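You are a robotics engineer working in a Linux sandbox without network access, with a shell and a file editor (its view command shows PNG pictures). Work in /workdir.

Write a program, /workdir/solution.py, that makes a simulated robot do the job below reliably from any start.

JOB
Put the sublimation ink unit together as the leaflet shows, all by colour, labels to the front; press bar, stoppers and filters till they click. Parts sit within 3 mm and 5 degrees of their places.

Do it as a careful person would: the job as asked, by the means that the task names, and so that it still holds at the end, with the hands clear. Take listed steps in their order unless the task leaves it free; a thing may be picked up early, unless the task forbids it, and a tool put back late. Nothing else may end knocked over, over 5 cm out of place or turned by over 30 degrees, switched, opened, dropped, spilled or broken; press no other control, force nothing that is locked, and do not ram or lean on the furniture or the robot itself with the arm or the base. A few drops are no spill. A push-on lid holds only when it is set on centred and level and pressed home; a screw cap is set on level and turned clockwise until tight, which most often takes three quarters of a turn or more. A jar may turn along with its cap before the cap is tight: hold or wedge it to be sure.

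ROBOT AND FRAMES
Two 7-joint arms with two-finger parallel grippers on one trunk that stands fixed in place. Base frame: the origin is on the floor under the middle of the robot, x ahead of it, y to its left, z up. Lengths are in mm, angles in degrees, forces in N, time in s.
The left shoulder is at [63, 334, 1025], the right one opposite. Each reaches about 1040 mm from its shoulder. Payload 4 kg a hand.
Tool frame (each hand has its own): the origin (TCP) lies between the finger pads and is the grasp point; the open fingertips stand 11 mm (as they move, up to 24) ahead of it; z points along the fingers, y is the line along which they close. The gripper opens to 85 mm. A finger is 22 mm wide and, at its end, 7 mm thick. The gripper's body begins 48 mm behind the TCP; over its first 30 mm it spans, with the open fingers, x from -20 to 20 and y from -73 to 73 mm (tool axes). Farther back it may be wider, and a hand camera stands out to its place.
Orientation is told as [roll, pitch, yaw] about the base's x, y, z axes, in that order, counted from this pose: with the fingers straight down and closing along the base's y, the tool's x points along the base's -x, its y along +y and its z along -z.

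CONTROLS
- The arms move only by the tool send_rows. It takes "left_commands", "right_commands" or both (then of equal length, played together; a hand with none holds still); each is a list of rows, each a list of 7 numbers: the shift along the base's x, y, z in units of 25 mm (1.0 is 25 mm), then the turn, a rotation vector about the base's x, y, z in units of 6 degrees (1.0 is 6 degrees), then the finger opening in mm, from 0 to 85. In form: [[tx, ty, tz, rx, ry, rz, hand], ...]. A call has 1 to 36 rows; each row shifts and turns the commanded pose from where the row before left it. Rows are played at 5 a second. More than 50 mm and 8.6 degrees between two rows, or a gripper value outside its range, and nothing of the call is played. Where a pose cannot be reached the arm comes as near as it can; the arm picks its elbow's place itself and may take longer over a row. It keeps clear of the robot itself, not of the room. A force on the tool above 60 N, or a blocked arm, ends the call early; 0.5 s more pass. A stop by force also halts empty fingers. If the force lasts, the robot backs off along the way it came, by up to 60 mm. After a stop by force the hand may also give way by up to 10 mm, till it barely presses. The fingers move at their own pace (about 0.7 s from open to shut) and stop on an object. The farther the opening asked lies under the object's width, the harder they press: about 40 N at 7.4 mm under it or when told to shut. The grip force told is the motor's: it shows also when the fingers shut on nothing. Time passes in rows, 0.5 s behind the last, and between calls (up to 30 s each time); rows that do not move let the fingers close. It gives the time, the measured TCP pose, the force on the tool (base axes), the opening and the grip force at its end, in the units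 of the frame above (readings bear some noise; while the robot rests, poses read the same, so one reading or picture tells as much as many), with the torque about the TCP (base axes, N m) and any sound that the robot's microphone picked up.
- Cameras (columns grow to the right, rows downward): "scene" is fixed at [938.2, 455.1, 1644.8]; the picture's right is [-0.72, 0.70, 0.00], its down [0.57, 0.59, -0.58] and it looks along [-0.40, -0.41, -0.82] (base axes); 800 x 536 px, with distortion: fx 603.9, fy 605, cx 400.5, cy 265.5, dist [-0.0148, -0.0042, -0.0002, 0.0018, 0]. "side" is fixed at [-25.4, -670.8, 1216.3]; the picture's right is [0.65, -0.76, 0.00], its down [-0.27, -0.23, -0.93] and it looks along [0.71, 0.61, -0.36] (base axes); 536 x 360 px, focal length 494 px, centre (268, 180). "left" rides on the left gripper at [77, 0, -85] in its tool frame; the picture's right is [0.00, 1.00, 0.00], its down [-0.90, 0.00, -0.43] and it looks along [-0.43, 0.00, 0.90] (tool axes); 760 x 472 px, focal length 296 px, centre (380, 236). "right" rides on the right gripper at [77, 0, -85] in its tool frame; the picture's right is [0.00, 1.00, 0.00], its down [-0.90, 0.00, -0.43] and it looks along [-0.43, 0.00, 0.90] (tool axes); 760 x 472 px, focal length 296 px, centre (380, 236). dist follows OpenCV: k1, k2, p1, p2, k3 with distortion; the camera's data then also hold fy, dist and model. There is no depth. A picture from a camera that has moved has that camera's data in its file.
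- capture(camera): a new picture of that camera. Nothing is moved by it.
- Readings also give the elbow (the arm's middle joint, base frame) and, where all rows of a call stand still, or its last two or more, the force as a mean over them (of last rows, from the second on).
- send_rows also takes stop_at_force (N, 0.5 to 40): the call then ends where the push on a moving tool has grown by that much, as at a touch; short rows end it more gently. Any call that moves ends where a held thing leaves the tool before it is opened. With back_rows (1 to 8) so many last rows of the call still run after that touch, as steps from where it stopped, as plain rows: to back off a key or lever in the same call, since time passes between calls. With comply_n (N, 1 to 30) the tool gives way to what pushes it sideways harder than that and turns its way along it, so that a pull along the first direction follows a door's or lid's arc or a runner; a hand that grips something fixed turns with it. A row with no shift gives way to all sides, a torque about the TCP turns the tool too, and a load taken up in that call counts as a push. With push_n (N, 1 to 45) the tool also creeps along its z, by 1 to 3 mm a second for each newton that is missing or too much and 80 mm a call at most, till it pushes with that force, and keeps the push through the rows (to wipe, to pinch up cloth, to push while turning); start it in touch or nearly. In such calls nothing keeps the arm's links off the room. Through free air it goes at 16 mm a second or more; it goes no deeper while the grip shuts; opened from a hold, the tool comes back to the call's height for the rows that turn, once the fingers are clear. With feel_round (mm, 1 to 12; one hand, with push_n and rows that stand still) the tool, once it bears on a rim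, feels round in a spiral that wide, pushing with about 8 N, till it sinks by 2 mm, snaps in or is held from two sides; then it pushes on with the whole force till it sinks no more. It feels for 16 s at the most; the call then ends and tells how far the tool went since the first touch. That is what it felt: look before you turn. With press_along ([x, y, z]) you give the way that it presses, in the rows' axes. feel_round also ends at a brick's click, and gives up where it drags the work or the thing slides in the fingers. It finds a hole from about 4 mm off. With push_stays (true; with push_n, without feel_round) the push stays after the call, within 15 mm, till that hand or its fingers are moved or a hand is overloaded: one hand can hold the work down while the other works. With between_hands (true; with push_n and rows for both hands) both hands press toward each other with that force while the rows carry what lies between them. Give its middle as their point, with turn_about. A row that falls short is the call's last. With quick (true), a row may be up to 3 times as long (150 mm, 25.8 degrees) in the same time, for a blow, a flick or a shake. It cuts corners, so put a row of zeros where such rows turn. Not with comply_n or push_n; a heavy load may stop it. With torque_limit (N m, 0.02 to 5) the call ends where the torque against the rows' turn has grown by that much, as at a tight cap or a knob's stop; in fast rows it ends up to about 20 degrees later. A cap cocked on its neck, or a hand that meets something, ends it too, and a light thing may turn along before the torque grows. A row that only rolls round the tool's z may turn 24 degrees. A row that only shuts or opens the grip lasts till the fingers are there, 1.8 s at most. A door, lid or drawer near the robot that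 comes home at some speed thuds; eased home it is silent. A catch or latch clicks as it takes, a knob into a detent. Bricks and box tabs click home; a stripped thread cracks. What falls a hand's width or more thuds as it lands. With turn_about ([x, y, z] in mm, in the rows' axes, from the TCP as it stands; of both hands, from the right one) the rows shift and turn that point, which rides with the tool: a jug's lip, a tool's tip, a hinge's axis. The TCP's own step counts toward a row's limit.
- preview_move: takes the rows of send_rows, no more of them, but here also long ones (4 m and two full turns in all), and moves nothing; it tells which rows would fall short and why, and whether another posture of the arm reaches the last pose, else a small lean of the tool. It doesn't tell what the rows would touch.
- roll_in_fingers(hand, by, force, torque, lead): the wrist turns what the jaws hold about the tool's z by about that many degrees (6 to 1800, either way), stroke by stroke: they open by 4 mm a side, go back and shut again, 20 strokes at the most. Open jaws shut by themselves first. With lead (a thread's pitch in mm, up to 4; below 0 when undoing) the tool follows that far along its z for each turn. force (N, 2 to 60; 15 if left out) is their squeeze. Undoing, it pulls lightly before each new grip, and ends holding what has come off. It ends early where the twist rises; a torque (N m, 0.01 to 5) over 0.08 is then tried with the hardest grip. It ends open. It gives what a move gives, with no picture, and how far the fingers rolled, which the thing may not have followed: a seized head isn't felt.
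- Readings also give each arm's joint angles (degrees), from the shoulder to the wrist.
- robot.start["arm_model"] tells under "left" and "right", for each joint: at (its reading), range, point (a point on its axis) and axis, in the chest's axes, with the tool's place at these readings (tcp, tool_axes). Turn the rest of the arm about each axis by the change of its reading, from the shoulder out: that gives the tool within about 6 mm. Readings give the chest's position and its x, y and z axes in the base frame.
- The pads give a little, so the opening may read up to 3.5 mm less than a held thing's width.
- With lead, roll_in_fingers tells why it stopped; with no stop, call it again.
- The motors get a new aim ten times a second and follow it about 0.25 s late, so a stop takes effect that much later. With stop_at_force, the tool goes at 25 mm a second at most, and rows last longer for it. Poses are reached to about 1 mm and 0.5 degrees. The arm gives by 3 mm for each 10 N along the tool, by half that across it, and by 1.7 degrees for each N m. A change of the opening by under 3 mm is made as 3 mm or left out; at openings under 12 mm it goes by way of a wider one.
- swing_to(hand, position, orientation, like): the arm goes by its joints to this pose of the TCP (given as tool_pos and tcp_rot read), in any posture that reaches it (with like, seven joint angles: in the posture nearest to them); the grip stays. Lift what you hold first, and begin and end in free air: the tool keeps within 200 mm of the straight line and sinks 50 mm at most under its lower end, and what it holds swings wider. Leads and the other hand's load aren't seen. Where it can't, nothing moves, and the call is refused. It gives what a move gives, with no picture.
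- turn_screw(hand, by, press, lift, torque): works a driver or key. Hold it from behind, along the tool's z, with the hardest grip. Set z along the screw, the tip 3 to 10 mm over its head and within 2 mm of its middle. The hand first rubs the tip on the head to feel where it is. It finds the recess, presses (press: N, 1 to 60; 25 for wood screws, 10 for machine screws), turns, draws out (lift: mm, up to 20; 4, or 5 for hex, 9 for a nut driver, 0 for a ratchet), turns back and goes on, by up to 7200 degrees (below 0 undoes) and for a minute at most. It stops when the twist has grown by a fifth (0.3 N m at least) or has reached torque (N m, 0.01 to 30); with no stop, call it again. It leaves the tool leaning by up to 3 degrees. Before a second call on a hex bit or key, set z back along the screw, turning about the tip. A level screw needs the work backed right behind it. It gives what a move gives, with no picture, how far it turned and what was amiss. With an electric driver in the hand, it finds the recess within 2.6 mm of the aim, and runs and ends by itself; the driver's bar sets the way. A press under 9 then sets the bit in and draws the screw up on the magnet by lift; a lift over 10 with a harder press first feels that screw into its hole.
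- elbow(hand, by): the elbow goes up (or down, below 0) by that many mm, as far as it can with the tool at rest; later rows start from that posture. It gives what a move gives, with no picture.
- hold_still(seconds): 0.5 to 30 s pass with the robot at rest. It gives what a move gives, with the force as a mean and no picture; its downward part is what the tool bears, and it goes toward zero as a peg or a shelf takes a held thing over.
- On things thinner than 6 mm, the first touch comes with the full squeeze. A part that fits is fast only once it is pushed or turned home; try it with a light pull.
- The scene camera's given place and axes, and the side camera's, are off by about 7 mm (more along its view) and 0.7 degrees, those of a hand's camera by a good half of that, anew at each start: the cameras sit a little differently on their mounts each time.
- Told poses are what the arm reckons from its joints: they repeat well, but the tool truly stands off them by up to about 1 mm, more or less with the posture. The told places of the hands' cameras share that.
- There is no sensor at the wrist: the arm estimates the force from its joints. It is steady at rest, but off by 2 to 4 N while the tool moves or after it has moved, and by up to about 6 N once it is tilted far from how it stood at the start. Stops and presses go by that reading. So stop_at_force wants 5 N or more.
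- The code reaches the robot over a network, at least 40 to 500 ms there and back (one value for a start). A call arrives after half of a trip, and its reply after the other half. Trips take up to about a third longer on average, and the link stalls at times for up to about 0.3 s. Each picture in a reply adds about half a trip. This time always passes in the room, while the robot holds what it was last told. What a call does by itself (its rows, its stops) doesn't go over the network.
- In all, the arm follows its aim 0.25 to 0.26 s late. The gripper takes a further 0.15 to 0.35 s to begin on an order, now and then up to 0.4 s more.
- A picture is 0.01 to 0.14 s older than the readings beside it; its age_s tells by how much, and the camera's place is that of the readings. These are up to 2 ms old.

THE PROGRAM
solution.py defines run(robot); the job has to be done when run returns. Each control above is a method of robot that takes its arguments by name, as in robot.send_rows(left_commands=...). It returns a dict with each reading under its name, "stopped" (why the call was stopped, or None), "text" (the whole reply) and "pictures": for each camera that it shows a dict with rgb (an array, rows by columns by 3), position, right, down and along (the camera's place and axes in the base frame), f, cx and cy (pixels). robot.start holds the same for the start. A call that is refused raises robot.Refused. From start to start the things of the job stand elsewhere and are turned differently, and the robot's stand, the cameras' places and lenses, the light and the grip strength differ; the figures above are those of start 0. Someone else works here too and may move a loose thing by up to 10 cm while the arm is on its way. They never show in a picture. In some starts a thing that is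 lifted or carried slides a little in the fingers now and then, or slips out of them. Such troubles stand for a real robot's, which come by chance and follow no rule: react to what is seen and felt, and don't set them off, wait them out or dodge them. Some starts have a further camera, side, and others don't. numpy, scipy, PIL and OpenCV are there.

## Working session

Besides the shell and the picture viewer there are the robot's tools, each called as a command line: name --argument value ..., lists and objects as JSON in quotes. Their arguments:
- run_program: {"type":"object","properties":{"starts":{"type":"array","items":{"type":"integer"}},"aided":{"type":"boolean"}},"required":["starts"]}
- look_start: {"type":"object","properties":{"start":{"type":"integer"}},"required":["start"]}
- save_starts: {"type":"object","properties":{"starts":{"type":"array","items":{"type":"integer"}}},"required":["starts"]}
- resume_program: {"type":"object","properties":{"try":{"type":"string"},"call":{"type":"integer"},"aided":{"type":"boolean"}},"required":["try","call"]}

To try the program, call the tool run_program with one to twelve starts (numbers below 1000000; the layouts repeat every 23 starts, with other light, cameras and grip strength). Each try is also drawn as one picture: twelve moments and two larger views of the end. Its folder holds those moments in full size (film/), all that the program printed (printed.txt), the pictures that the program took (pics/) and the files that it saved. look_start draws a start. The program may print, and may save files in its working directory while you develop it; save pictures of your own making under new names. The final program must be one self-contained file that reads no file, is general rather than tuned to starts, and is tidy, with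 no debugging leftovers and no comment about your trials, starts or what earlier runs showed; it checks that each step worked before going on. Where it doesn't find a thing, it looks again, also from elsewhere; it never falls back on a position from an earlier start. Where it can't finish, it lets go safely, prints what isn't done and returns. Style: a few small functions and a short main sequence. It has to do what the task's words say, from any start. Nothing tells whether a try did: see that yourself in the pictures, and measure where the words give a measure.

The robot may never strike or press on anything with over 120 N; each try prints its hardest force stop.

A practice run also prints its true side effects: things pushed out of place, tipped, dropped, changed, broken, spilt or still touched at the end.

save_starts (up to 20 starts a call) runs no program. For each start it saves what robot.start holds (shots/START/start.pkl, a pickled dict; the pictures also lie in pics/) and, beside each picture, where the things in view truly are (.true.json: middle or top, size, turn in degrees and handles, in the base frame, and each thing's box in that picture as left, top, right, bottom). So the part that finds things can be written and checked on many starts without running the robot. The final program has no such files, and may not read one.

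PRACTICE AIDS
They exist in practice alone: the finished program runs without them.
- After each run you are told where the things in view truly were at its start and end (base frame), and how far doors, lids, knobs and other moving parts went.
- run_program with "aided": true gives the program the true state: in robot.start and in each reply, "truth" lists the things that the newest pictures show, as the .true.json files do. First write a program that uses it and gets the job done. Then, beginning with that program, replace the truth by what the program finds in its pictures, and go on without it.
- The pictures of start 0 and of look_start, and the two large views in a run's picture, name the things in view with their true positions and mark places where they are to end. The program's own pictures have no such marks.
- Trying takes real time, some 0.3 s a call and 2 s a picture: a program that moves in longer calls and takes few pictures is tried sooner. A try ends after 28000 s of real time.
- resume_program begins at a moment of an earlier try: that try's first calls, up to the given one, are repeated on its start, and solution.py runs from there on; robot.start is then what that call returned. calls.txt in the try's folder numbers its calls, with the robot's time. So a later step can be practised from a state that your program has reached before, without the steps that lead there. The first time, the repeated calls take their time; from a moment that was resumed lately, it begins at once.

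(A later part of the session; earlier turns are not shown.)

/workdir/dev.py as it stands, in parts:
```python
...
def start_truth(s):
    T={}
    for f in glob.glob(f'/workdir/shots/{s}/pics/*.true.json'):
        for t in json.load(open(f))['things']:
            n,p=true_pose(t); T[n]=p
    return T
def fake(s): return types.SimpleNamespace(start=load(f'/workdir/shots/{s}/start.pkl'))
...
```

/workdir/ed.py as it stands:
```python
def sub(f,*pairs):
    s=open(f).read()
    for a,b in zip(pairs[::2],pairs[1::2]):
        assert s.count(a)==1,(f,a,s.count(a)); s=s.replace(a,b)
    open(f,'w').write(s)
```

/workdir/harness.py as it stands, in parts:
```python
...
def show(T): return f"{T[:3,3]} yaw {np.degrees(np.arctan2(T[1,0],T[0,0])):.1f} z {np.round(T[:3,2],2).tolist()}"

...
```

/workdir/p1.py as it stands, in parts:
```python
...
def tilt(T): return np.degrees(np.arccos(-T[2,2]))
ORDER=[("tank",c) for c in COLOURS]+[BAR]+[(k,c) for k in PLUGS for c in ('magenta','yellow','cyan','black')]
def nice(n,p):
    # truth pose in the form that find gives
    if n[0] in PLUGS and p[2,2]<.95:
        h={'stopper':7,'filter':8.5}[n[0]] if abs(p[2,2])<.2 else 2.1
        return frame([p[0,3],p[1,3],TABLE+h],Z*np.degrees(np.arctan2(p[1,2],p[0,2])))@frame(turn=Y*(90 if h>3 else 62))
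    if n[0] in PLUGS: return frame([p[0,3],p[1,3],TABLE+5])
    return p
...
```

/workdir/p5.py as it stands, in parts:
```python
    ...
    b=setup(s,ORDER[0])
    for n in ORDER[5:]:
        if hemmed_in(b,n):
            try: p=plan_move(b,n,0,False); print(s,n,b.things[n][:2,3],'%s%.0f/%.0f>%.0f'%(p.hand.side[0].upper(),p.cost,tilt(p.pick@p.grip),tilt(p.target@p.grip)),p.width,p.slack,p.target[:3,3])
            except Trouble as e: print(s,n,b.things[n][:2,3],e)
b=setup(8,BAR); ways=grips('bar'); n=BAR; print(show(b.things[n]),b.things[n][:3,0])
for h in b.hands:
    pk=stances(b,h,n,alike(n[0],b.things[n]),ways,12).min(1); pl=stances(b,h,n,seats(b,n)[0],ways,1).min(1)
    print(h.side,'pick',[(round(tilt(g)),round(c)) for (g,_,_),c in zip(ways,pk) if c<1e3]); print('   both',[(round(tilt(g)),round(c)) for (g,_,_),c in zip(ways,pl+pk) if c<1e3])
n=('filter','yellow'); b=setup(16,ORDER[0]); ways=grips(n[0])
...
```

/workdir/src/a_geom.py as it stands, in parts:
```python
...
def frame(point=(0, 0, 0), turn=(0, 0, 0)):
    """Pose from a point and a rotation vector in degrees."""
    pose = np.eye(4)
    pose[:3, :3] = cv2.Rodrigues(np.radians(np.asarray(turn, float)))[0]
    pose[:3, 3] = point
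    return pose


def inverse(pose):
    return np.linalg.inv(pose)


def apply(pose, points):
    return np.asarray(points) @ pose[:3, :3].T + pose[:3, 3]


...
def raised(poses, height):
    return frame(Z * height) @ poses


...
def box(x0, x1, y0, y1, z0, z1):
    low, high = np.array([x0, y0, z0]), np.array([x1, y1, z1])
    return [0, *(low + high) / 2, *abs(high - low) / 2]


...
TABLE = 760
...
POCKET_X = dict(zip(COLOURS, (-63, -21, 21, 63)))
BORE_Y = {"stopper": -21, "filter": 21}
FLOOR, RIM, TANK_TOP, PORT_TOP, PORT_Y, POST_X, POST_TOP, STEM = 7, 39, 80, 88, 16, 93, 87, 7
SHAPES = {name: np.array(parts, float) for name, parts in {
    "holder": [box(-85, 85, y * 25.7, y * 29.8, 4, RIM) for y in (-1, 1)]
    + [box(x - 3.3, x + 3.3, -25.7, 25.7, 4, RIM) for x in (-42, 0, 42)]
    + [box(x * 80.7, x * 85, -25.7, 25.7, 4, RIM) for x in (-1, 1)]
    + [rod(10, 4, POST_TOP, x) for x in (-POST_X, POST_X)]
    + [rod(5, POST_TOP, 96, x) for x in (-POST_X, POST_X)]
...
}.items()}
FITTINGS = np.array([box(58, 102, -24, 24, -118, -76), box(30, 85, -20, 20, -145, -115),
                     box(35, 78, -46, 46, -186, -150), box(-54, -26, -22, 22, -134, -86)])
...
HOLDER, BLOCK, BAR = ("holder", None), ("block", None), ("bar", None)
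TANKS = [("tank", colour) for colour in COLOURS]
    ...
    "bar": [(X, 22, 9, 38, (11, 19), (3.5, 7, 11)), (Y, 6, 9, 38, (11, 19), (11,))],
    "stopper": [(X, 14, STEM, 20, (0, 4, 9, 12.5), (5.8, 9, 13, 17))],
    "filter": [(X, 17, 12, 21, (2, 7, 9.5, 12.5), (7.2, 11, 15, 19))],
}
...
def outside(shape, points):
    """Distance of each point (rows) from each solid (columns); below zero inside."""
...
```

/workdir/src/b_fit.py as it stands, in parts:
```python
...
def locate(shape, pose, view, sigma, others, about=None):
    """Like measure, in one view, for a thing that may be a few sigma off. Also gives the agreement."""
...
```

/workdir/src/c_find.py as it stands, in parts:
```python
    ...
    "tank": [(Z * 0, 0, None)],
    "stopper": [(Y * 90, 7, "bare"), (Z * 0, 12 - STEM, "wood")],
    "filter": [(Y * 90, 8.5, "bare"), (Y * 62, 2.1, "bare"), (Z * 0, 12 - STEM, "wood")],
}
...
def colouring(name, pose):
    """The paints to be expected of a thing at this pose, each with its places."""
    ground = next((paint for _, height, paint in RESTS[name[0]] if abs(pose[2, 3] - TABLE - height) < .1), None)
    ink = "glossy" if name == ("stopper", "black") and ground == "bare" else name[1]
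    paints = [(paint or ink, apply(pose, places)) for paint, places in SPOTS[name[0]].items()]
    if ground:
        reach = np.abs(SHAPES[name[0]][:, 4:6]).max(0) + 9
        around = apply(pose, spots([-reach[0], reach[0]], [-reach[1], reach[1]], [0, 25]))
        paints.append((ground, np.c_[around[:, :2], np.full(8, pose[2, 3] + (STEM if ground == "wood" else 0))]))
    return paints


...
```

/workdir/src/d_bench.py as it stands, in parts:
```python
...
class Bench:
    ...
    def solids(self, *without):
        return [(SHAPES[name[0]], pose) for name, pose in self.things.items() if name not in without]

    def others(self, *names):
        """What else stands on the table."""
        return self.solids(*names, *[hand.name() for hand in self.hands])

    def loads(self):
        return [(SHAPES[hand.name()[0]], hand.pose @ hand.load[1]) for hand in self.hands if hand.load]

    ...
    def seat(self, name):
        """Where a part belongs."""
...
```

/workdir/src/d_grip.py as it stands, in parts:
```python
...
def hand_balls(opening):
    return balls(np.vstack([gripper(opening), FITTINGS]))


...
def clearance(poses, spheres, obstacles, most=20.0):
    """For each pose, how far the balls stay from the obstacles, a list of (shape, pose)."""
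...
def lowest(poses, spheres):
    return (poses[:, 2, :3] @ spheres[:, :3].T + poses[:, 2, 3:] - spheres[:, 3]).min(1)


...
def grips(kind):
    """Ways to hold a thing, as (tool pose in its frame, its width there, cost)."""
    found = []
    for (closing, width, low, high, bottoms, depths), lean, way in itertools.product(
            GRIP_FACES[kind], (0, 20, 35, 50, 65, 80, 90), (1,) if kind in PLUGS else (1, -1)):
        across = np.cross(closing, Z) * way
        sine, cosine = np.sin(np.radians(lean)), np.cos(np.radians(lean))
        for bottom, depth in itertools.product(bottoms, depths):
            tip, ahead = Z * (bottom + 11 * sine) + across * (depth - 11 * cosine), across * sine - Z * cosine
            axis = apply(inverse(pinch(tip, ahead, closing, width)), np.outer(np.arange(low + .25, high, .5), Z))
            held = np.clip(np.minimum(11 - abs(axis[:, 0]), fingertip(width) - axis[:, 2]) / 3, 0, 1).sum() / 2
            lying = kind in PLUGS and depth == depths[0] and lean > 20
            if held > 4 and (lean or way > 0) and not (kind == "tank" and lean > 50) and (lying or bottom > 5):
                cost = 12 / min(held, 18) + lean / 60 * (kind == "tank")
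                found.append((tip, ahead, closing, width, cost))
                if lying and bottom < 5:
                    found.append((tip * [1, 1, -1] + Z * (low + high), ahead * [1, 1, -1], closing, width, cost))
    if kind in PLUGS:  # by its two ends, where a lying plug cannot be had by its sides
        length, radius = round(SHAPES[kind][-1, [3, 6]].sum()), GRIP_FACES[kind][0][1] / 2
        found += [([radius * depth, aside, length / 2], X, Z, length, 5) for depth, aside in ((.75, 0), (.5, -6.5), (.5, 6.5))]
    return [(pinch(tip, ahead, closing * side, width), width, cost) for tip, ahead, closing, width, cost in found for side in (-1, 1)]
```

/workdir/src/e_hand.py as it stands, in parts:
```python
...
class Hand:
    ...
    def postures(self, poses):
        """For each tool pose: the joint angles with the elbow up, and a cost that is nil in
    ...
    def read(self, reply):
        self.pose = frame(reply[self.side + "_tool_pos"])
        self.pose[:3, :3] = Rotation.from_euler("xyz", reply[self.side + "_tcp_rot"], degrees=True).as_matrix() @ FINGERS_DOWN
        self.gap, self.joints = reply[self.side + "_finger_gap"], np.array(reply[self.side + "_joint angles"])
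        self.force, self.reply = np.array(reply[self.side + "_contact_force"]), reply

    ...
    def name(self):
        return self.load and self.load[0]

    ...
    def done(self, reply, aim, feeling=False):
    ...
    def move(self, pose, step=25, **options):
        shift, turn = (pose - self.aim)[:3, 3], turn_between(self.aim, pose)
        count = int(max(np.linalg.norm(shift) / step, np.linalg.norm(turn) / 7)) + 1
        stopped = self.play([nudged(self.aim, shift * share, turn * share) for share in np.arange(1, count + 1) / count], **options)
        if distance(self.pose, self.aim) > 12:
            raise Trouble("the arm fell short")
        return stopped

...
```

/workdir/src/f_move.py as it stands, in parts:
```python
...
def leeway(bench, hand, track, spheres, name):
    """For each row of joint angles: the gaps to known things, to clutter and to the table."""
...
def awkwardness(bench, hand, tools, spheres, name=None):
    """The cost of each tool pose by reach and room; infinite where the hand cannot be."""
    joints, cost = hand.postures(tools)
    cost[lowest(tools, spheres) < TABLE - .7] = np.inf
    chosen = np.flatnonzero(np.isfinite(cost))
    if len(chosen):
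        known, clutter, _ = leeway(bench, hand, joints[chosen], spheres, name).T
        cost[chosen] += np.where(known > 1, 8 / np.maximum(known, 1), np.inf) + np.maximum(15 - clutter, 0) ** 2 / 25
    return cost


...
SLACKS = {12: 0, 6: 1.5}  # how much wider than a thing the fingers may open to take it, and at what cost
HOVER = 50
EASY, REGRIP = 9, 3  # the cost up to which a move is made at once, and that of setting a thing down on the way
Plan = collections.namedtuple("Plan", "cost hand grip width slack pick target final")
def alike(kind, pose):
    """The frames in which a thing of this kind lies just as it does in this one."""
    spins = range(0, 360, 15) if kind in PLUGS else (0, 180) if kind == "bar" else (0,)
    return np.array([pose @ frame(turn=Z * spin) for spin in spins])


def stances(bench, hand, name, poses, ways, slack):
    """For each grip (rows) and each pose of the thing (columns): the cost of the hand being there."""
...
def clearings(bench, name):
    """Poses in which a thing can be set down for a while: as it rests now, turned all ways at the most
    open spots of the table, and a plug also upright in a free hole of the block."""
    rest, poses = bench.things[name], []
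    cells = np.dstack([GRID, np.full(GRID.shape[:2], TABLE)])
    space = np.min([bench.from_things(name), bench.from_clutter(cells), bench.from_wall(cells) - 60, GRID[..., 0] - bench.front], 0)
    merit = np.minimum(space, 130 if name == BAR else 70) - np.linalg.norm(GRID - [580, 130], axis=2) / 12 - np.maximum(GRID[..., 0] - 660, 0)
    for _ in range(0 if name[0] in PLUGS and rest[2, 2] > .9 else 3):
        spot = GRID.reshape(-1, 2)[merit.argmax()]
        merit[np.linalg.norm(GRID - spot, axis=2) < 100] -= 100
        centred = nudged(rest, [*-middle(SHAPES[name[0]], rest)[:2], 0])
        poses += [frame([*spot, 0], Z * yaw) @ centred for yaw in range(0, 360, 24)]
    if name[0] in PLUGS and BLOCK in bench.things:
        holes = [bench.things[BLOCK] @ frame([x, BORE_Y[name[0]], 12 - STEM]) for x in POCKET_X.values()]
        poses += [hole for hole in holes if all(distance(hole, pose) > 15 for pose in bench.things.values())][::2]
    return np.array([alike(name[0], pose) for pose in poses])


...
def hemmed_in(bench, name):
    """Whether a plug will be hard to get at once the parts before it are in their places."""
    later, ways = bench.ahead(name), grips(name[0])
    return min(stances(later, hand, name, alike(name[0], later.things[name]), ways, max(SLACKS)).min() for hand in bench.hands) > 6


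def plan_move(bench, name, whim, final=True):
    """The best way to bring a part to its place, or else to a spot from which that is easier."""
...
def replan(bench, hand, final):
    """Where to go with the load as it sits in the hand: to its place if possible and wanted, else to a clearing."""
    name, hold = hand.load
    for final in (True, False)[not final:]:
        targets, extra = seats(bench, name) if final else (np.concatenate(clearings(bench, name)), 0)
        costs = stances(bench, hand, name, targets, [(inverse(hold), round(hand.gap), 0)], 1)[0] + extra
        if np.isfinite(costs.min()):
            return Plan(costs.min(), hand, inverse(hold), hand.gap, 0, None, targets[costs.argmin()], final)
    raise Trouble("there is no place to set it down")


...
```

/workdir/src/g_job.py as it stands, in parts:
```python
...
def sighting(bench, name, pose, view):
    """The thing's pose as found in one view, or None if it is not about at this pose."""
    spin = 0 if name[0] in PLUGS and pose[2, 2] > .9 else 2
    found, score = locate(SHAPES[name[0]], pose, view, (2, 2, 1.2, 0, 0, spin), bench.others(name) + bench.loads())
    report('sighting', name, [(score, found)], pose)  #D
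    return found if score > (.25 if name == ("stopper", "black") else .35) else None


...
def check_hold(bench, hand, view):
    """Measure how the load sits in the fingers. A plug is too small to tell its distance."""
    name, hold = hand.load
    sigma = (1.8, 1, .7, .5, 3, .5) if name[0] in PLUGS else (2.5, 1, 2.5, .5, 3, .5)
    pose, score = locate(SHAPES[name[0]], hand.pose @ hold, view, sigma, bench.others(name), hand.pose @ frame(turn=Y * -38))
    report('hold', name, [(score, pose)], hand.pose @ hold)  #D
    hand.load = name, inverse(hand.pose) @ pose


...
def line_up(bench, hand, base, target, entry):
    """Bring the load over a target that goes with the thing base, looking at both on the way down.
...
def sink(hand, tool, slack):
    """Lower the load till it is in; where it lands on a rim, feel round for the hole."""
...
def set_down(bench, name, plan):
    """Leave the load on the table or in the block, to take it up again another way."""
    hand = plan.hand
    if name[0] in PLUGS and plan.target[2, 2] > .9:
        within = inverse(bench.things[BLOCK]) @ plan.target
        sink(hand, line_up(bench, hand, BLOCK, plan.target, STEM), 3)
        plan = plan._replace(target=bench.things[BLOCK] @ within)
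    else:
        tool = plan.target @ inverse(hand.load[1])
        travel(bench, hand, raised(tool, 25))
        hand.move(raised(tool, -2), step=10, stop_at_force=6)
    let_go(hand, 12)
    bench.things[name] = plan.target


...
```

```bash
cd /workdir; cat p1.py k5.py w.py lg.sh mk.sh ed.py; ls runs; ls runs/017*
```

```text
from dev import *
import dev
def tilt(T): return np.degrees(np.arccos(-T[2,2]))
ORDER=[("tank",c) for c in COLOURS]+[BAR]+[(k,c) for k in PLUGS for c in ('magenta','yellow','cyan','black')]
def nice(n,p):
    # truth pose in the form that find gives
    if n[0] in PLUGS and p[2,2]<.95:
        h={'stopper':7,'filter':8.5}[n[0]] if abs(p[2,2])<.2 else 2.1
        return frame([p[0,3],p[1,3],TABLE+h],Z*np.degrees(np.arctan2(p[1,2],p[0,2])))@frame(turn=Y*(90 if h>3 else 62))
    if n[0] in PLUGS: return frame([p[0,3],p[1,3],TABLE+5])
    return p
dev.log=lambda *a: None
for s in eval(sys.argv[1]):
    r=fake(s); hands=[Hand(r,k) for k in('left','right')]; b=Bench(hands); T=start_truth(s); L=T.pop(('leaflet',None),None)
    b.things={n:nice(n,p) for n,p in T.items()}
    by=T[BLOCK][1,3]; b.wall=round((by+5)/50)*50+582; b.front=round((T[BLOCK][0,3]-80)/50)*50
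    if L is not None:
        c=np.dstack([GRID,np.full(GRID.shape[:2],TABLE+10)]).reshape(-1,3); b.clutter=[(TABLE+275,outside(SHAPES['leaflet'],apply(inverse(L),c))[:,0].reshape(GRID.shape[:2]))]
    out=[]; t0=time.time()
    for n in ORDER:
        o=(n[1] or ' ')[0]+n[0][0]
        for k in range(4):
            try: p=plan_move(b,n,0)
            except Trouble as e: o+=' NONE'; break
            o+=' %s%.0f/%.0f>%.0f'%(p.hand.side[0].upper(),p.cost,tilt(p.pick@p.grip),tilt(p.target@p.grip))+'e'*(n[0] in PLUGS and p.width>18)+'n'*(p.slack<10)
            if p.final: break
            b.things[n]=nice(n,p.target)
        b.things[n]=b.seat(n); out+=[o]*int(k>0 or 'NONE' in o or p.cost>9)
    print(s,'%.0fs'%(time.time()-t0),'|'.join(out),flush=True)
from w import *
for s,i,name in ((47,89,('filter','yellow')),(49,56,('stopper','magenta'))):
    b=bench_at(17,s,i); ways=grips(name[0]); later=b.ahead(name); targets,extra=seats(later,name)
    rests=clearings(b,name); print(name,show(b.things[name]))
    pl=np.min([stances(later,h,name,targets,ways,1).min(1) for h in b.hands],0)
    ho=np.min([stances(b,h,name,np.concatenate([r for r in rests if r[0][2,2]>.9]),ways,12).min(1) for h in b.hands],0)
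    ly=np.min([stances(b,h,name,np.concatenate([r for r in rests if r[0][2,2]<.9]),ways,12).min(1) for h in b.hands],0)
    for k,(g,w,c) in enumerate(ways):
        if k%2==0 and np.isfinite(min(ly[k:k+2])) and g[2,2]<-.1:
            tip=apply(g,spots([-11,11],[0],[fingertip(w)])); print('lean %.0f bottom %.1f depth %.1f cost %.1f | lying %.1f hole %.1f place %.1f'%(np.degrees(np.arccos(-g[2,2])),tip[:,2].min(),abs(tip[:,1]).max(),c,min(ly[k:k+2]),min(ho[k:k+2]),min(pl[k:k+2])))
    print(plan_move(b,name,0).cost)
from dev import *
import dev
def W(run,s,i):
    d=load(f'runs/{run:03d}_start{s}/w{i:03d}.pkl'); pic={**d['pic'],'rgb':cv2.imdecode(d['pic']['rgb'],1)}
    v=View(pic,d['tool'],d['gap'],d['mount']); v.truth,v.things,v.load,v.done,v.side=d['truth'],d['things'],d['load'],d['done'],d['side']; return v
def crop(v,p,half=45,S=4,gam=.55):
    u=v.pixels(apply(inverse(v.camera()),p)); im=cv2.getRectSubPix(np.ascontiguousarray(v.rgb[...,::-1]),(2*half,2*half),tuple(map(float,u.round())))
    return cv2.resize((255*(im/255.)**gam).astype(np.uint8),None,fx=S,fy=S,interpolation=cv2.INTER_CUBIC)
def bench_at(run,s,i):
    r=fake(s%23); b=Bench([Hand(r,side) for side in('left','right')]); v=W(run,s,i); b.things=dict(v.things); b.done=list(v.done)
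    vs=[W(run,s,k) for k in range(8)]; mounts={}
    for k in range(8,16): u=W(run,s,k); mounts[u.side]=u.mount
    for u in vs: u.mount=mounts[u.side]
    t=b.things; b.things=dict(W(run,s,17).things); b.chart(vs); b.things=t
    return b
# compact log: lg.sh RUN START [from-pattern]
awk '/press z/{n++; last=$0; next} {if(n){print last " (x" n ")"; n=0} print}' runs/$1_start$2/log.txt | grep -v -E "spot|aim error|detour" | sed -E 's/ +/ /g; s/\[ /[/g; s/ \]/]/g' | cut -c1-${W:-150}
cat src/[a-y]_*.py harness.py $1 > solution.py
def sub(f,*pairs):
    s=open(f).read()
    for a,b in zip(pairs[::2],pairs[1::2]):
        assert s.count(a)==1,(f,a,s.count(a)); s=s.replace(a,b)
    open(f,'w').write(s)
002_start1
004_start0
005_start1
006_start1
007_start1
008_start1
009_start1
010_start1
011_start2
012_start2
013_start23
013_start24
013_start25
013_start26
013_start27
013_start28
014_start29
014_start30
014_start31
014_start32
014_start33
014_start34
014_start35
014_start36
014_start37
014_start38
014_start39
014_start40
015_start1
015_start2
016_start0
016_start1
016_start2
017_start46
017_start47
017_start49
017_start53
runs/017_start46:
calls.txt
film
film.png
log.txt
moves.txt
pics
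printed.txt
solution.py
w000.pkl
w001.pkl
w002.pkl
w003.pkl
w004.pkl
w005.pkl
w006.pkl
w007.pkl
w008.pkl
w009.pkl
w010.pkl
w011.pkl
w012.pkl
w013.pkl
w014.pkl
w015.pkl
w016.pkl
w017.pkl
w018.pkl
w019.pkl
w020.pkl
w021.pkl
w022.pkl
w023.pkl
w024.pkl
w025.pkl
w026.pkl
w027.pkl
w028.pkl
w029.pkl
w030.pkl
w031.pkl
w032.pkl
w033.pkl
w034.pkl
w035.pkl
w036.pkl
w037.pkl
w038.pkl
w039.pkl
w040.pkl
w041.pkl
w042.pkl
w043.pkl
w044.pkl
w045.pkl
w046.pkl
w047.pkl
w048.pkl
w049.pkl
w050.pkl
w051.pkl
w052.pkl
w053.pkl
w054.pkl
w055.pkl
w056.pkl
w057.pkl
w058.pkl
w059.pkl
w060.pkl
w061.pkl
w062.pkl
w063.pkl
w064.pkl
w065.pkl
w066.pkl
w067.pkl
w068.pkl
w069.pkl
w070.pkl
w071.pkl
w072.pkl
w073.pkl
w074.pkl
w075.pkl
w076.pkl
w077.pkl
w078.pkl
w079.pkl
w080.pkl
w081.pkl
w082.pkl
w083.pkl
w084.pkl
w085.pkl
w086.pkl
w087.pkl
w088.pkl
w089.pkl
w090.pkl
w091.pkl
w092.pkl
w093.pkl
w094.pkl
w095.pkl
w096.pkl
w097.pkl
w098.pkl
w099.pkl
w100.pkl
w101.pkl
w102.pkl
w103.pkl

runs/017_start47:
calls.txt
film
film.png
log.txt
moves.txt
pics
printed.txt
solution.py
w000.pkl
w001.pkl
w002.pkl
w003.pkl
w004.pkl
w005.pkl
w006.pkl
w007.pkl
w008.pkl
w009.pkl
w010.pkl
w011.pkl
w012.pkl
w013.pkl
w014.pkl
w015.pkl
w016.pkl
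w017.pkl
w018.pkl
w019.pkl
w020.pkl
w021.pkl
w022.pkl
w023.pkl
w024.pkl
w025.pkl
w026.pkl
w027.pkl
w028.pkl
w029.pkl
w030.pkl
w031.pkl
w032.pkl
w033.pkl
w034.pkl
w035.pkl
w036.pkl
w037.pkl
w038.pkl
w039.pkl
w040.pkl
w041.pkl
w042.pkl
w043.pkl
w044.pkl
w045.pkl
w046.pkl
w047.pkl
w048.pkl
w049.pkl
w050.pkl
w051.pkl
w052.pkl
w053.pkl
w054.pkl
w055.pkl
w056.pkl
w057.pkl
w058.pkl
w059.pkl
w060.pkl
w061.pkl
w062.pkl
w063.pkl
w064.pkl
w065.pkl
w066.pkl
w067.pkl
w068.pkl
w069.pkl
w070.pkl
w071.pkl
w072.pkl
w073.pkl
w074.pkl
w075.pkl
w076.pkl
w077.pkl
w078.pkl
w079.pkl
w080.pkl
w081.pkl
w082.pkl
w083.pkl
w084.pkl
w085.pkl
w086.pkl
w087.pkl
w088.pkl
w089.pkl
w090.pkl
w091.pkl
w092.pkl
w093.pkl
w094.pkl
w095.pkl
w096.pkl
w097.pkl
w098.pkl
w099.pkl
w100.pkl
w101.pkl
w102.pkl
w103.pkl
w104.pkl
w105.pkl
w106.pkl
w107.pkl
w108.pkl
w109.pkl
w110.pkl
w111.pkl
w112.pkl
w113.pkl
w114.pkl
w115.pkl
w116.pkl
w117.pkl
w118.pkl
w119.pkl
w120.pkl
w121.pkl
w122.pkl
w123.pkl
w124.pkl
w125.pkl
w126.pkl
w127.pkl
w128.pkl
w129.pkl
w130.pkl
w131.pkl
w132.pkl
w133.pkl
w134.pkl
w135.pkl
w136.pkl
w137.pkl
w138.pkl
w139.pkl
w140.pkl
w141.pkl
w142.pkl
w143.pkl
w144.pkl
w145.pkl
w146.pkl
w147.pkl
w148.pkl
w149.pkl
w150.pkl
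w151.pkl
w152.pkl
w153.pkl
w154.pkl
w155.pkl
w156.pkl
w157.pkl

runs/017_start49:
calls.txt
film
film.png
log.txt
moves.txt
pics
printed.txt
solution.py
w000.pkl
w001.pkl
w002.pkl
w003.pkl
w004.pkl
w005.pkl
w006.pkl
w007.pkl
w008.pkl
w009.pkl
w010.pkl
w011.pkl
w012.pkl
w013.pkl
w014.pkl
w015.pkl
w016.pkl
w017.pkl
w018.pkl
w019.pkl
w020.pkl
w021.pkl
w022.pkl
w023.pkl
w024.pkl
w025.pkl
w026.pkl
w027.pkl
w028.pkl
w029.pkl
w030.pkl
w031.pkl
w032.pkl
w033.pkl
w034.pkl
w035.pkl
w036.pkl
w037.pkl
w038.pkl
w039.pkl
w040.pkl
w041.pkl
w042.pkl
w043.pkl
w044.pkl
w045.pkl
w046.pkl
w047.pkl
w048.pkl
w049.pkl
w050.pkl
w051.pkl
w052.pkl
w053.pkl
w054.pkl
w055.pkl
w056.pkl
w057.pkl
w058.pkl
w059.pkl
w060.pkl
w061.pkl
w062.pkl
w063.pkl
w064.pkl
w065.pkl
w066.pkl
w067.pkl
w068.pkl
w069.pkl
w070.pkl
w071.pkl
w072.pkl
w073.pkl
w074.pkl
w075.pkl
w076.pkl
w077.pkl
w078.pkl
w079.pkl
w080.pkl
w081.pkl
w082.pkl
w083.pkl
w084.pkl
w085.pkl
w086.pkl
w087.pkl
w088.pkl
w089.pkl
w090.pkl
w091.pkl
w092.pkl
w093.pkl
w094.pkl
w095.pkl
w096.pkl
w097.pkl
w098.pkl
w099.pkl
w100.pkl
w101.pkl
w102.pkl
w103.pkl
w104.pkl
w105.pkl
w106.pkl
w107.pkl
w108.pkl
w109.pkl
w110.pkl
w111.pkl
w112.pkl
w113.pkl
w114.pkl
w115.pkl
w116.pkl
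w117.pkl
w118.pkl
w119.pkl
w120.pkl
w121.pkl
w122.pkl
w123.pkl
w124.pkl

runs/017_start53:
calls.txt
film
film.png
log.txt
moves.txt
pics
printed.txt
solution.py
w000.pkl
w001.pkl
w002.pkl
w003.pkl
w004.pkl
w005.pkl
w006.pkl
w007.pkl
w008.pkl
w009.pkl
w010.pkl
w011.pkl
w012.pkl
w013.pkl
w014.pkl
w015.pkl
w016.pkl
w017.pkl
w018.pkl
w019.pkl
w020.pkl
w021.pkl
w022.pkl
w023.pkl
w024.pkl
w025.pkl
w026.pkl
w027.pkl
w028.pkl
w029.pkl
w030.pkl
w031.pkl
w032.pkl
w033.pkl
w034.pkl
w035.pkl
w036.pkl
w037.pkl
w038.pkl
w039.pkl
w040.pkl
w041.pkl
w042.pkl
w043.pkl
w044.pkl
w045.pkl
w046.pkl
w047.pkl
w048.pkl
w049.pkl
w050.pkl
w051.pkl
w052.pkl
w053.pkl
w054.pkl
w055.pkl
w056.pkl
w057.pkl
w058.pkl
w059.pkl
w060.pkl
w061.pkl
w062.pkl
w063.pkl
w064.pkl
w065.pkl
w066.pkl
w067.pkl
w068.pkl
w069.pkl
w070.pkl
w071.pkl
w072.pkl
w073.pkl
w074.pkl
w075.pkl
w076.pkl
w077.pkl
w078.pkl
w079.pkl
w080.pkl
w081.pkl
w082.pkl
w083.pkl
w084.pkl
w085.pkl
w086.pkl
w087.pkl
w088.pkl
w089.pkl
w090.pkl
w091.pkl
w092.pkl
w093.pkl
w094.pkl
w095.pkl
w096.pkl
w097.pkl
w098.pkl
w099.pkl
w100.pkl
w101.pkl
w102.pkl
w103.pkl
w104.pkl
w105.pkl
w106.pkl
w107.pkl
w108.pkl
w109.pkl
w110.pkl
w111.pkl
w112.pkl
w113.pkl
w114.pkl
w115.pkl
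w116.pkl
w117.pkl
w118.pkl
w119.pkl
w120.pkl
w121.pkl
w122.pkl
w123.pkl
w124.pkl
w125.pkl
w126.pkl
w127.pkl
w128.pkl
w129.pkl
w130.pkl
w131.pkl
w132.pkl
w133.pkl
w134.pkl
w135.pkl
w136.pkl
w137.pkl
w138.pkl
w139.pkl
w140.pkl
w141.pkl
w142.pkl
w143.pkl
w144.pkl
w145.pkl
```

```bash
cd /workdir; export OMP_NUM_THREADS=1 OPENBLAS_NUM_THREADS=1; cat dev.py | head -40; sed -i 's/for s,i,name in .*/for s,i,name in ((47,89,("filter","yellow")),(53,78,("filter","magenta")),(49,56,("stopper","magenta"))):/' k5.py; time python k5.py
```

```text
import pickle,glob,sys,time
exec(''.join(open(f).read() for f in sorted(glob.glob('/workdir/src/[a-y]_*.py'))))
np.set_printoptions(suppress=True,linewidth=170,precision=2)
def load(f): return pickle.load(open(f,'rb'))
def oldview(f,m):
    d=load(f); T=np.eye(4); T[:3,:3]=d['R']; T[:3,3]=d['p']; v=View(d['pic'],T,d['gap'],m); v.truth=d['truth']; return v
def draw(view,items,S=3,crop=True,gam=.7,size=None,step=1.5):
    im=cv2.resize((255*(view.rgb[...,::-1]/255.)**gam).astype(np.uint8),None,fx=S,fy=S,interpolation=cv2.INTER_CUBIC); A=[]
    for shape,pose in items:
        P=inverse(view.camera())@pose; pts,_=outline(shape,inverse(P)[:3,3],step); uv=(view.pixels(apply(P,pts))+.5)*S-.5; A.append(uv)
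        for u in uv:
            if abs(u).max()<1e4: cv2.circle(im,(int(u[0]*16),int(u[1]*16)),10,(0,255,0),-1,cv2.LINE_AA,4)
    if size:
        c=(A[0].min(0)+A[0].max(0))/2; return cv2.getRectSubPix(im,size,(float(round(c[0])),float(round(c[1]))))
    return im
def sheet(ims,n,f='v/a.png'):
    h=max(i.shape[0] for i in ims); w=max(i.shape[1] for i in ims)
    ims=[np.pad(i,((0,h-i.shape[0]),(0,w-i.shape[1]),(0,0))) for i in ims]; ims+= [ims[0]*0]*(-len(ims)%n)
    cv2.imwrite(f,np.vstack([np.hstack(ims[i:i+n]) for i in range(0,len(ims),n)]))
def yawof(T): return np.degrees(np.arctan2(T[1,0],T[0,0]))
def lying(c,yaw,L):
    d=np.array([np.cos(np.radians(yaw)),np.sin(np.radians(yaw)),0]); return frame(np.array(c)+d*L/2,Z*yaw)@frame(turn=-90*Y)
exec(open('/workdir/harness.py').read())
import json,types
def start_truth(s):
    T={}
    for f in glob.glob(f'/workdir/shots/{s}/pics/*.true.json'):
        for t in json.load(open(f))['things']:
            n,p=true_pose(t); T[n]=p
    return T
def fake(s): return types.SimpleNamespace(start=load(f'/workdir/shots/{s}/start.pkl'))
def survey(s,true_mount=True):
    import os
    D=load(sorted(glob.glob(f'/workdir/runs/*_start{s}/survey.pkl'))[0]); V=[]; T={}
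    for d in D:
        v=View(d['pic'],d['tool'],d['gap'],np.zeros(6)); v.side=d['side']; V.append(v); T.update(truths(d))
    f=f'/workdir/v/mount{s}.pkl'
    if not os.path.exists(f):
        M={}
        for side in('left','right'):
('filter', 'yellow') [524.7 -30.6 768.5] yaw 108.0 z [-0.31, 0.95, 0.0]
lean 35 bottom 2.0 depth 10.8 cost 1.4 | lying 0.4 hole inf place inf
lean 35 bottom 7.0 depth 10.8 cost 2.6 | lying 0.4 hole inf place inf
lean 50 bottom 2.0 depth 7.2 cost 1.5 | lying 0.4 hole inf place inf
lean 65 bottom 2.0 depth 7.2 cost 1.4 | lying 0.4 hole inf place inf
lean 65 bottom 7.0 depth 7.2 cost 2.0 | lying 0.4 hole inf place inf
lean 80 bottom 2.0 depth 7.2 cost 1.3 | lying 0.4 hole inf place inf
lean 80 bottom 7.0 depth 7.2 cost 1.3 | lying 0.4 hole inf place inf
lean 80 bottom 9.5 depth 7.2 cost 1.4 | lying 0.4 hole inf place inf
lean 80 bottom 12.5 depth 7.2 cost 1.9 | lying 0.4 hole inf place inf
44.93333333333334
('filter', 'magenta') [576.8 115.3 768.5] yaw 167.8 z [0.21, 0.98, 0.0]
lean 35 bottom 2.0 depth 10.8 cost 1.4 | lying 0.4 hole inf place inf
lean 35 bottom 7.0 depth 10.8 cost 2.6 | lying 0.4 hole inf place inf
lean 50 bottom 2.0 depth 7.2 cost 1.5 | lying 0.4 hole inf place inf
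lean 65 bottom 2.0 depth 7.2 cost 1.4 | lying 0.4 hole inf place inf
lean 65 bottom 7.0 depth 7.2 cost 2.0 | lying 0.4 hole inf place inf
lean 80 bottom 2.0 depth 7.2 cost 1.3 | lying 0.4 hole inf place inf
lean 80 bottom 7.0 depth 7.2 cost 1.3 | lying 0.4 hole inf place inf
lean 80 bottom 9.5 depth 7.2 cost 1.4 | lying 0.4 hole inf place inf
lean 80 bottom 12.5 depth 7.2 cost 1.9 | lying 0.4 hole inf place inf
44.93333333333334
('stopper', 'magenta') [647.  231.7 767. ] yaw -104.1 z [-0.24, -0.97, 0.0]
lean 35 bottom 0.0 depth 12.2 cost 1.5 | lying 0.4 hole inf place inf
lean 35 bottom 4.0 depth 12.2 cost 2.1 | lying 0.4 hole inf place inf
lean 50 bottom 0.0 depth 8.3 cost 1.7 | lying 0.4 hole inf place inf
lean 65 bottom -0.0 depth 5.8 cost 1.4 | lying 0.4 hole inf place inf
lean 65 bottom 4.0 depth 5.8 cost 2.4 | lying 0.4 hole inf place inf
lean 80 bottom 0.0 depth 5.8 cost 0.9 | lying 0.4 hole inf place inf
lean 80 bottom 4.0 depth 5.8 cost 0.9 | lying 0.4 hole inf place inf
lean 80 bottom 9.0 depth 5.8 cost 1.4 | lying 0.4 hole inf place 67.5
lean 80 bottom 12.5 depth 5.8 cost 2.2 | lying 0.4 hole inf place 67.5
44.52307692307693
real	0m15.905s
user	0m15.315s
sys	0m0.434s
```

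```bash
cd /workdir; export OMP_NUM_THREADS=1 OPENBLAS_NUM_THREADS=1; cp -r src src_old2; cat > e1.py <<'EOF'
from ed import sub
sub('src/a_geom.py','(0, 4, 9, 12.5), (5.8, 9, 13, 17))','(0, 4, 6, 9, 12.5), (5.8, 9, 13, 17))','(2, 7, 9.5, 12.5), (7.2','(2, 6, 9.5, 12.5), (7.2',
 'FITTINGS = np.array(','TUBES = np.array([box(-68, 156, 29, 38, 0, 24), box(110, 157, 10, 39, 0, 52)])\nFITTINGS = np.array(')
sub('src/d_grip.py','(0, 20, 35, 50, 65, 80, 90)','(0, 20, 27, 35, 50, 65, 80, 90)','if held > 4 and','if held > 3.5 and')
sub('src/d_bench.py','''        return [(SHAPES[name[0]], pose) for name, pose in self.things.items() if name not in without]
''','''        tubes = [(TUBES, self.things[HOLDER])] if HOLDER in self.things and HOLDER not in without else []
        return [(SHAPES[name[0]], pose) for name, pose in self.things.items() if name not in without] + tubes
''')
sub('src/f_move.py','''frame([x, BORE_Y[name[0]], 12 - STEM]) for x''','''frame([x, BORE_Y[name[0]], 12 - STEM + DROP]) for x''',
 '''for pose in bench.things.values())][::2]''','''for pose in bench.things.values())]''',
 '''HOVER = 50
''','''HOVER, DROP = 50, 2.5  # how high the hand waits over a thing, and how far a plug may drop into the block
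''',
 '''np.where(known > 1, 8 / np.maximum(known, 1), np.inf)''','''np.where(known > -1, np.interp(known, [-1, 1, 2, 4, 8, 20], [25, 8, 4, 2, 1, .4]), np.inf)''')
sub('src/g_job.py','''        within = inverse(bench.things[BLOCK]) @ plan.target
        sink(hand, line_up(bench, hand, BLOCK, plan.target, STEM), 3)
''','''        within = inverse(bench.things[BLOCK]) @ raised(plan.target, -DROP)
        sink(hand, line_up(bench, hand, BLOCK, raised(plan.target, -DROP), STEM), DROP + 1)
''')
EOF
python e1.py; time python k5.py
```

```text
('filter', 'yellow') [524.7 -30.6 768.5] yaw 108.0 z [-0.31, 0.95, 0.0]
lean 27 bottom 2.0 depth 12.4 cost 1.4 | lying 0.4 hole 61.8 place inf
lean 27 bottom 6.0 depth 12.4 cost 1.7 | lying 0.4 hole 3.6 place 22.5
lean 35 bottom 2.0 depth 10.8 cost 1.4 | lying 0.4 hole 283.0 place inf
lean 35 bottom 6.0 depth 10.8 cost 2.1 | lying 0.4 hole 3.6 place 21.7
lean 50 bottom 2.0 depth 7.2 cost 1.5 | lying 0.4 hole inf place inf
lean 50 bottom 6.0 depth 7.2 cost 2.7 | lying 0.4 hole 3.6 place 20.6
lean 65 bottom 2.0 depth 7.2 cost 1.4 | lying 0.4 hole inf place inf
lean 65 bottom 6.0 depth 7.2 cost 1.8 | lying 0.4 hole 3.7 place 275.6
lean 80 bottom 2.0 depth 7.2 cost 1.3 | lying 0.4 hole inf place inf
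lean 80 bottom 6.0 depth 7.2 cost 1.3 | lying 0.4 hole inf place inf
lean 80 bottom 9.5 depth 7.2 cost 1.4 | lying 0.4 hole inf place inf
lean 80 bottom 12.5 depth 7.2 cost 1.9 | lying 0.4 hole inf place 21.7
11.452714463489482
('filter', 'magenta') [576.8 115.3 768.5] yaw 167.8 z [0.21, 0.98, 0.0]
lean 27 bottom 2.0 depth 12.4 cost 1.4 | lying 0.4 hole 21.3 place inf
lean 27 bottom 6.0 depth 12.4 cost 1.7 | lying 0.4 hole 3.6 place 21.5
lean 35 bottom 2.0 depth 10.8 cost 1.4 | lying 0.4 hole 235.7 place inf
lean 35 bottom 6.0 depth 10.8 cost 2.1 | lying 0.4 hole 3.5 place 20.8
lean 50 bottom 2.0 depth 7.2 cost 1.5 | lying 0.4 hole inf place inf
lean 50 bottom 6.0 depth 7.2 cost 2.7 | lying 0.4 hole 3.6 place 19.9
lean 65 bottom 2.0 depth 7.2 cost 1.4 | lying 0.4 hole inf place inf
lean 65 bottom 6.0 depth 7.2 cost 1.8 | lying 0.4 hole 4.7 place inf
lean 80 bottom 2.0 depth 7.2 cost 1.3 | lying 0.4 hole inf place inf
lean 80 bottom 6.0 depth 7.2 cost 1.3 | lying 0.4 hole inf place inf
lean 80 bottom 9.5 depth 7.2 cost 1.4 | lying 0.4 hole inf place inf
lean 80 bottom 12.5 depth 7.2 cost 1.9 | lying 0.4 hole inf place 22.2
11.952945159673487
('stopper', 'magenta') [647.  231.7 767. ] yaw -104.1 z [-0.24, -0.97, 0.0]
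lean 27 bottom 0.0 depth 13.8 cost 1.3 | lying 0.4 hole 20.5 place inf
lean 27 bottom 4.0 depth 13.8 cost 1.7 | lying 0.4 hole 3.2 place inf
lean 27 bottom 6.0 depth 13.8 cost 2.3 | lying 0.4 hole 2.4 place 24.9
lean 35 bottom 0.0 depth 12.2 cost 1.5 | lying 0.4 hole 15.8 place inf
lean 35 bottom 4.0 depth 12.2 cost 2.1 | lying 0.4 hole 4.3 place inf
lean 35 bottom 6.0 depth 12.2 cost 3.3 | lying 0.4 hole 3.5 place 24.0
lean 50 bottom 0.0 depth 8.3 cost 1.7 | lying 0.4 hole inf place inf
lean 50 bottom 4.0 depth 8.3 cost 3.2 | lying 0.4 hole 15.2 place inf
lean 65 bottom -0.0 depth 5.8 cost 1.4 | lying 0.4 hole inf place inf
lean 65 bottom 4.0 depth 5.8 cost 2.4 | lying 0.4 hole 15.9 place inf
lean 80 bottom 0.0 depth 5.8 cost 0.9 | lying 0.4 hole inf place inf
lean 80 bottom 4.0 depth 5.8 cost 0.9 | lying 0.4 hole inf place inf
lean 80 bottom 6.0 depth 5.8 cost 1.0 | lying 0.4 hole inf place inf
lean 80 bottom 9.0 depth 5.8 cost 1.4 | lying 0.4 hole inf place 10.9
lean 80 bottom 12.5 depth 5.8 cost 2.2 | lying 0.4 hole inf place 10.9
12.513320753241482
real	0m24.807s
user	0m23.651s
sys	0m1.245s
```

```bash
cd /workdir; export OMP_NUM_THREADS=1 OPENBLAS_NUM_THREADS=1; cat > e2.py <<'EOF'
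from ed import sub
sub('src/f_move.py','np.where(known > -1, np.interp(known, [-1, 1, 2, 4, 8, 20], [25, 8, 4, 2, 1, .4]), np.inf)','np.where(known > -1, 8 / np.maximum(known, .3), np.inf)',
 'costs = stances(bench, hand, name, targets, [(inverse(hold)','costs = stances(bench, hand, name, raised(targets, 1 if final else 4), [(inverse(hold)')
sub('src/a_geom.py','TUBES = np.array(','''UNIT = np.vstack([SHAPES["holder"], *(SHAPES["tank"] + [0, x, 0, FLOOR, 0, 0, 0] for x in POCKET_X.values())])
TUBES = np.array(''')
sub('src/g_job.py','''    found, score = locate(SHAPES[name[0]], pose, view, (2, 2, 1.2, 0, 0, spin), bench.others(name) + bench.loads())
''','''    shape, parts = (UNIT, TANKS) if name == HOLDER and TANKS[-1] in bench.done else (SHAPES[name[0]], [])
    found, score = locate(shape, pose, view, (2, 2, 1.2, 0, 0, spin), bench.others(name, *parts) + bench.loads())
''','hand.move(raised(tool, -2), step=10, stop_at_force=6)','hand.move(raised(tool, -4), step=10, stop_at_force=6)',
 'sigma = (1.8, 1, .7, .5, 3, .5) if','sigma = (1.8, 1, .7, .5, 2, .5) if')
sub('src/c_find.py','''[(Y * 90, 7, "bare"), (Z * 0, 12 - STEM, "wood")]''','''[(Y * 90, 7, "bare"), (Z * 0, 12 - STEM, "wood"), (Y * 90, 19, "wood")]''',
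'''(Y * 62, 2.1, "bare"), (Z * 0, 12 - STEM, "wood")]''','''(Y * 62, 2.1, "bare"), (Z * 0, 12 - STEM, "wood"), (Y * 90, 20.5, "wood")]''',
'''np.full(8, pose[2, 3] + (STEM if ground == "wood" else 0))''','''np.full(8, TABLE + 12 if ground == "wood" else pose[2, 3])''')
EOF
python e2.py; (timeout 570 python p1.py "range(0,12)" > v/p1a.txt 2>&1 &) ; timeout 570 python p1.py "range(12,23)" > v/p1b.txt 2>&1; sleep 20; cat v/p1a.txt v/p1b.txt
```

```text
0 34s bs L9/10>10 L4/0>90|mf L16/10>10 L11/63>27 L4/0>0|yf R12/25>65 L4/0>0|cf R11/10>10 R6/25>65
1 26s bs R8/10>10 L4/0>90|mf NONE|yf R11/25>65 L5/20>20
2 33s bs L9/10>10 L4/0>90|mf R17/0>0 R11/25>65 L4/0>0|yf L16/10>10 R11/25>65 L4/0>0
3 19s mt L8/27>27 L4/50>50|yt L7/0>0 L3/50>50|bt L8/20>20 L3/50>50|ms R12/63>27 L5/35>35|ys L13/10>80|mf R8/10>10 L3/0>90
4 12s mt L10/20>20|mf R16/10>10 L11/63>27 L5/27>27
5 14s mf R17/10>10 L12/25>65 R5/27>27|yf R11/25>65 L5/20>20
6 35s ys L13/0>15e R4/0>90|mf L10/10>10 L4/63>27|yf L16/40>40 L11/63>27 L4/0>0|cf L14/0>15e L4/63>27
7 25s bt L6/20>20 L2/0>0|cs L10/25>65|mf L14/25>65 L4/0>0|yf L13/55>35 L5/0>0
8 35s cs R25/15>15e R4/0>90|bs L9/0>0 R4/0>90|yf R20/0>0 R11/63>27 L5/0>0|bf L10/25>25 R5/25>65
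9 32s cs L8/10>10 R4/0>90|mf R10/10>10 L4/63>27|yf R11/63>27 L4/0>0|cf L13/15>15e L4/63>27
10 24s mf R15/55>35 L4/0>0|cf L12/0>0 R6/25>65|bf R20/0>15e R5/25>65
12 29s ms R9/10>10 R4/0>90|bs L9/0>0 R4/0>90|mf R16/0>0 L11/63>27 R5/20>20
13 35s ms R11/0>0 R4/0>90|cs NONE|mf R17/0>0 R11/25>65 R4/20>20|yf R12/25>65 R5/27>27|cf L10/40>40 R5/25>65
14 15s cs R8/10>10 R4/0>90
15 21s mf L11/55>35 L4/0>0|yf R11/63>27 L4/0>0
16 35s ys L12/15>0e L4/0>90|mf L17/0>0 L11/63>27 L5/0>0|yf NONE|cf R11/0>0 R5/25>65|bf R11/0>0 R6/25>65
17 22s mf L12/25>65 L5/20>20|cf L15/45>0e R5/25>65
18 25s ms R13/15>30e R4/0>90|yf NONE|bf R10/10>10 L5/25>65
19 19s mt L6/20>20 L2/0>0|bs R11/40>40 L4/0>90
20 19s mt L9/0>0 L5/50>50|ys R13/15>15e L4/0>90|yf R11/63>27 L5/20>20|bf L11/40>40 R6/25>65
21 37s bs NONE|mf L20/30>15e L11/63>27 L5/0>0|yf L16/0>0 L11/63>27 R5/27>27|cf R12/0>0 R6/25>65
22 29s bs NONE|mf R12/25>65 L5/0>0|yf R17/0>0 R11/63>27 L5/20>20
```

```bash
cd /workdir; export OMP_NUM_THREADS=1 OPENBLAS_NUM_THREADS=1; cat > e3.py <<'EOF'
from ed import sub
sub('p1.py','''    for n in ORDER:
''','''    for n in ORDER[5:]:
        if hemmed_in(b,n):
            o='early '+n[1][0]+n[0][0]
            try: p=plan_move(b,n,0,False); b.things[n]=nice(n,p.target); o+=' %.0f'%p.cost
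            except Trouble: o+=' NONE'
            out.append(o)
    for n in ORDER:
''',"            b.things[n]=nice(n,p.target)\n        b.things[n]=b.seat(n);","            b.things[n]=nice(n,p.target)\n        b.things[n]=b.seat(n); b.done.append(n);")
EOF
python e3.py;  (timeout 570 python p1.py "[1,13,16]" > v/p1a.txt 2>&1 &) ; timeout 570 python p1.py "[18,21,22]" > v/p1b.txt 2>&1; sleep 15; cat v/p1a.txt v/p1b.txt
cat > k6.py <<'EOF'
from dev import *
ims=[]
for s in range(23):
    T=start_truth(s); H=T[HOLDER]
    for n,p in T.items():
        if n[0] in PLUGS and p[2,2]<.95:
            q=inverse(H)@p; c=apply(q,Z*12)
            d=min(outside(np.vstack([SHAPES['holder'],TUBES]),c[None])[0])
            if d<32: print(s,n,c.round(),q[:3,2].round(2),'d %.0f'%d)
EOF
python k6.py
```

```text
1 29s early mf NONE|bs R8/10>10 L4/0>90|mf NONE|yf R11/25>65 L5/20>20
13 35s early cs 13|ms R11/0>0 R4/0>90|mf R17/0>0 R11/25>65 R4/20>20|yf R12/25>65 R5/27>27|cf L10/40>40 R5/25>65
16 45s early yf 19|ys L12/15>0e L4/0>90|mf L17/0>0 L11/63>27 L5/0>0|yf L11/25>65 L5/20>20|cf R11/0>0 R5/25>65|bf R11/0>0 R6/25>65
18 24s early yf NONE|ms R13/15>30e R4/0>90|yf NONE|bf R10/10>10 L5/25>65
21 44s early bs NONE|bs NONE|mf L20/30>15e L11/63>27 L5/0>0|yf L16/0>0 L11/63>27 R5/27>27|cf R12/0>0 R6/25>65
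22 28s early bs 14|mf R12/25>65 L5/0>0|yf R17/0>0 R11/63>27 L5/20>20
1 ('filter', 'magenta') [151.  60.   8.] [0.9 0.5 0. ] d 21
6 ('stopper', 'yellow') [109.  63.   7.] [-1.  -0.1  0. ] d 24
6 ('filter', 'cyan') [30. 63.  8.] [0.9 0.3 0. ] d 25
8 ('stopper', 'cyan') [192.  41.   7.] [-0.1 -1.   0. ] d 25
8 ('stopper', 'black') [-51.  61.   7.] [-0.2 -1.   0. ] d 23
13 ('stopper', 'cyan') [53. 60.  7.] [ 1.  -0.1  0. ] d 22
16 ('filter', 'yellow') [42. 60.  8.] [0.6 0.8 0. ] d 22
18 ('filter', 'yellow') [97. 58.  8.] [0.3 1.  0. ] d 20
21 ('stopper', 'black') [97. 67.  7.] [0.5 0.9 0. ] d 29
22 ('stopper', 'black') [-43.  61.   7.] [ 1.  -0.2  0. ] d 23
```

```bash
cd /workdir; export OMP_NUM_THREADS=1 OPENBLAS_NUM_THREADS=1; cat > k7.py <<'EOF'
exec(open('p1.py').read().split('for s in eval')[0])
def setup(s):
    r=fake(s); hands=[Hand(r,k) for k in('left','right')]; b=Bench(hands); T=start_truth(s); L=T.pop(('leaflet',None),None)
    b.things={n:nice(n,p) for n,p in T.items()}
    by=T[BLOCK][1,3]; b.wall=round((by+5)/50)*50+582; b.front=round((T[BLOCK][0,3]-80)/50)*50
    if L is not None:
        c=np.dstack([GRID,np.full(GRID.shape[:2],TABLE+10)]).reshape(-1,3); b.clutter=[(TABLE+275,outside(SHAPES['leaflet'],apply(inverse(L),c))[:,0].reshape(GRID.shape[:2]))]
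    return b
if __name__=='__main__':
  for s,n in ((1,('filter','magenta')),(18,('filter','yellow')),(21,('stopper','black'))):
    b=setup(s); print(s,n,show(b.things[n]),'holder',show(b.things[HOLDER]),b.wall)
    ways=grips(n[0]); starts=alike(n[0],b.things[n]); out=[]
    for h in b.hands:
      for slack in (12,6):
        for k,(g,w,c) in enumerate(ways):
            tools=starts@g; ok=(abs(tools[:,2,1])<.1)&(tools[:,2,2]<.1)
            for t in tools[ok]:
                sp=hand_balls(w+slack)
                if lowest(t[None],sp)[0]<TABLE-.7: continue
                j,cost=h.postures(np.array([t,raised(t,50)]))
                if not np.isfinite(cost).all(): continue
                known=leeway(b,h,j,sp,n)[:,0].min()
                who=min((clearance(t[None],sp,[o])[0],i) for i,o in enumerate(b.solids(n)))[1]
                out.append((known,h.side,slack,w,round(tilt(t)),cost.max().round(1),(list(k for k in b.things if k!=n)+['tubes'])[who]))
    for o in sorted(out,key=lambda o:-o[0])[:6]: print('   %.1f'%o[0],*o[1:])
EOF
python k7.py
```

```text
1 ('filter', 'magenta') [745.2 -70.6 768.5] yaw -63.0 z [0.45, -0.89, 0.0] holder [691.  70. 760.] yaw -90.0 z [0.0, 0.0, 1.0] 482
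   -5.8 left 12 17 40 0.0 tubes
   -5.8 left 6 17 40 0.0 tubes
   -6.4 right 6 30 45 0.0 tubes
   -6.7 left 6 30 45 0.2 tubes
   -6.8 left 6 30 45 0.2 tubes
   -7.0 right 6 30 45 0.1 tubes
18 ('filter', 'yellow') [737.7 -23.6 768.5] yaw -17.0 z [0.96, -0.29, 0.0] holder [691.  70. 760.] yaw -90.0 z [0.0, 0.0, 1.0] 482
   -5.0 right 6 30 15 0.3 tubes
   -5.1 right 6 30 15 0.2 tubes
   -5.2 right 6 30 15 0.3 tubes
   -5.3 right 12 30 15 0.3 tubes
   -5.3 right 6 30 15 0.2 tubes
   -5.5 right 12 30 45 0.0 tubes
21 ('stopper', 'black') [742.3 -21.2 767. ] yaw -29.0 z [0.87, -0.48, 0.0] holder [687.6  71.  760. ] yaw -91.0 z [0.0, 0.0, 1.0] 482
   -2.7 right 6 20 15 0.0 ('holder', None)
   -2.9 right 6 20 15 0.0 ('holder', None)
   -3.5 right 12 20 15 0.0 ('holder', None)
   -3.7 right 12 20 15 0.0 ('holder', None)
   -5.1 right 12 14 40 0.0 tubes
   -5.1 right 6 14 40 0.0 tubes
```

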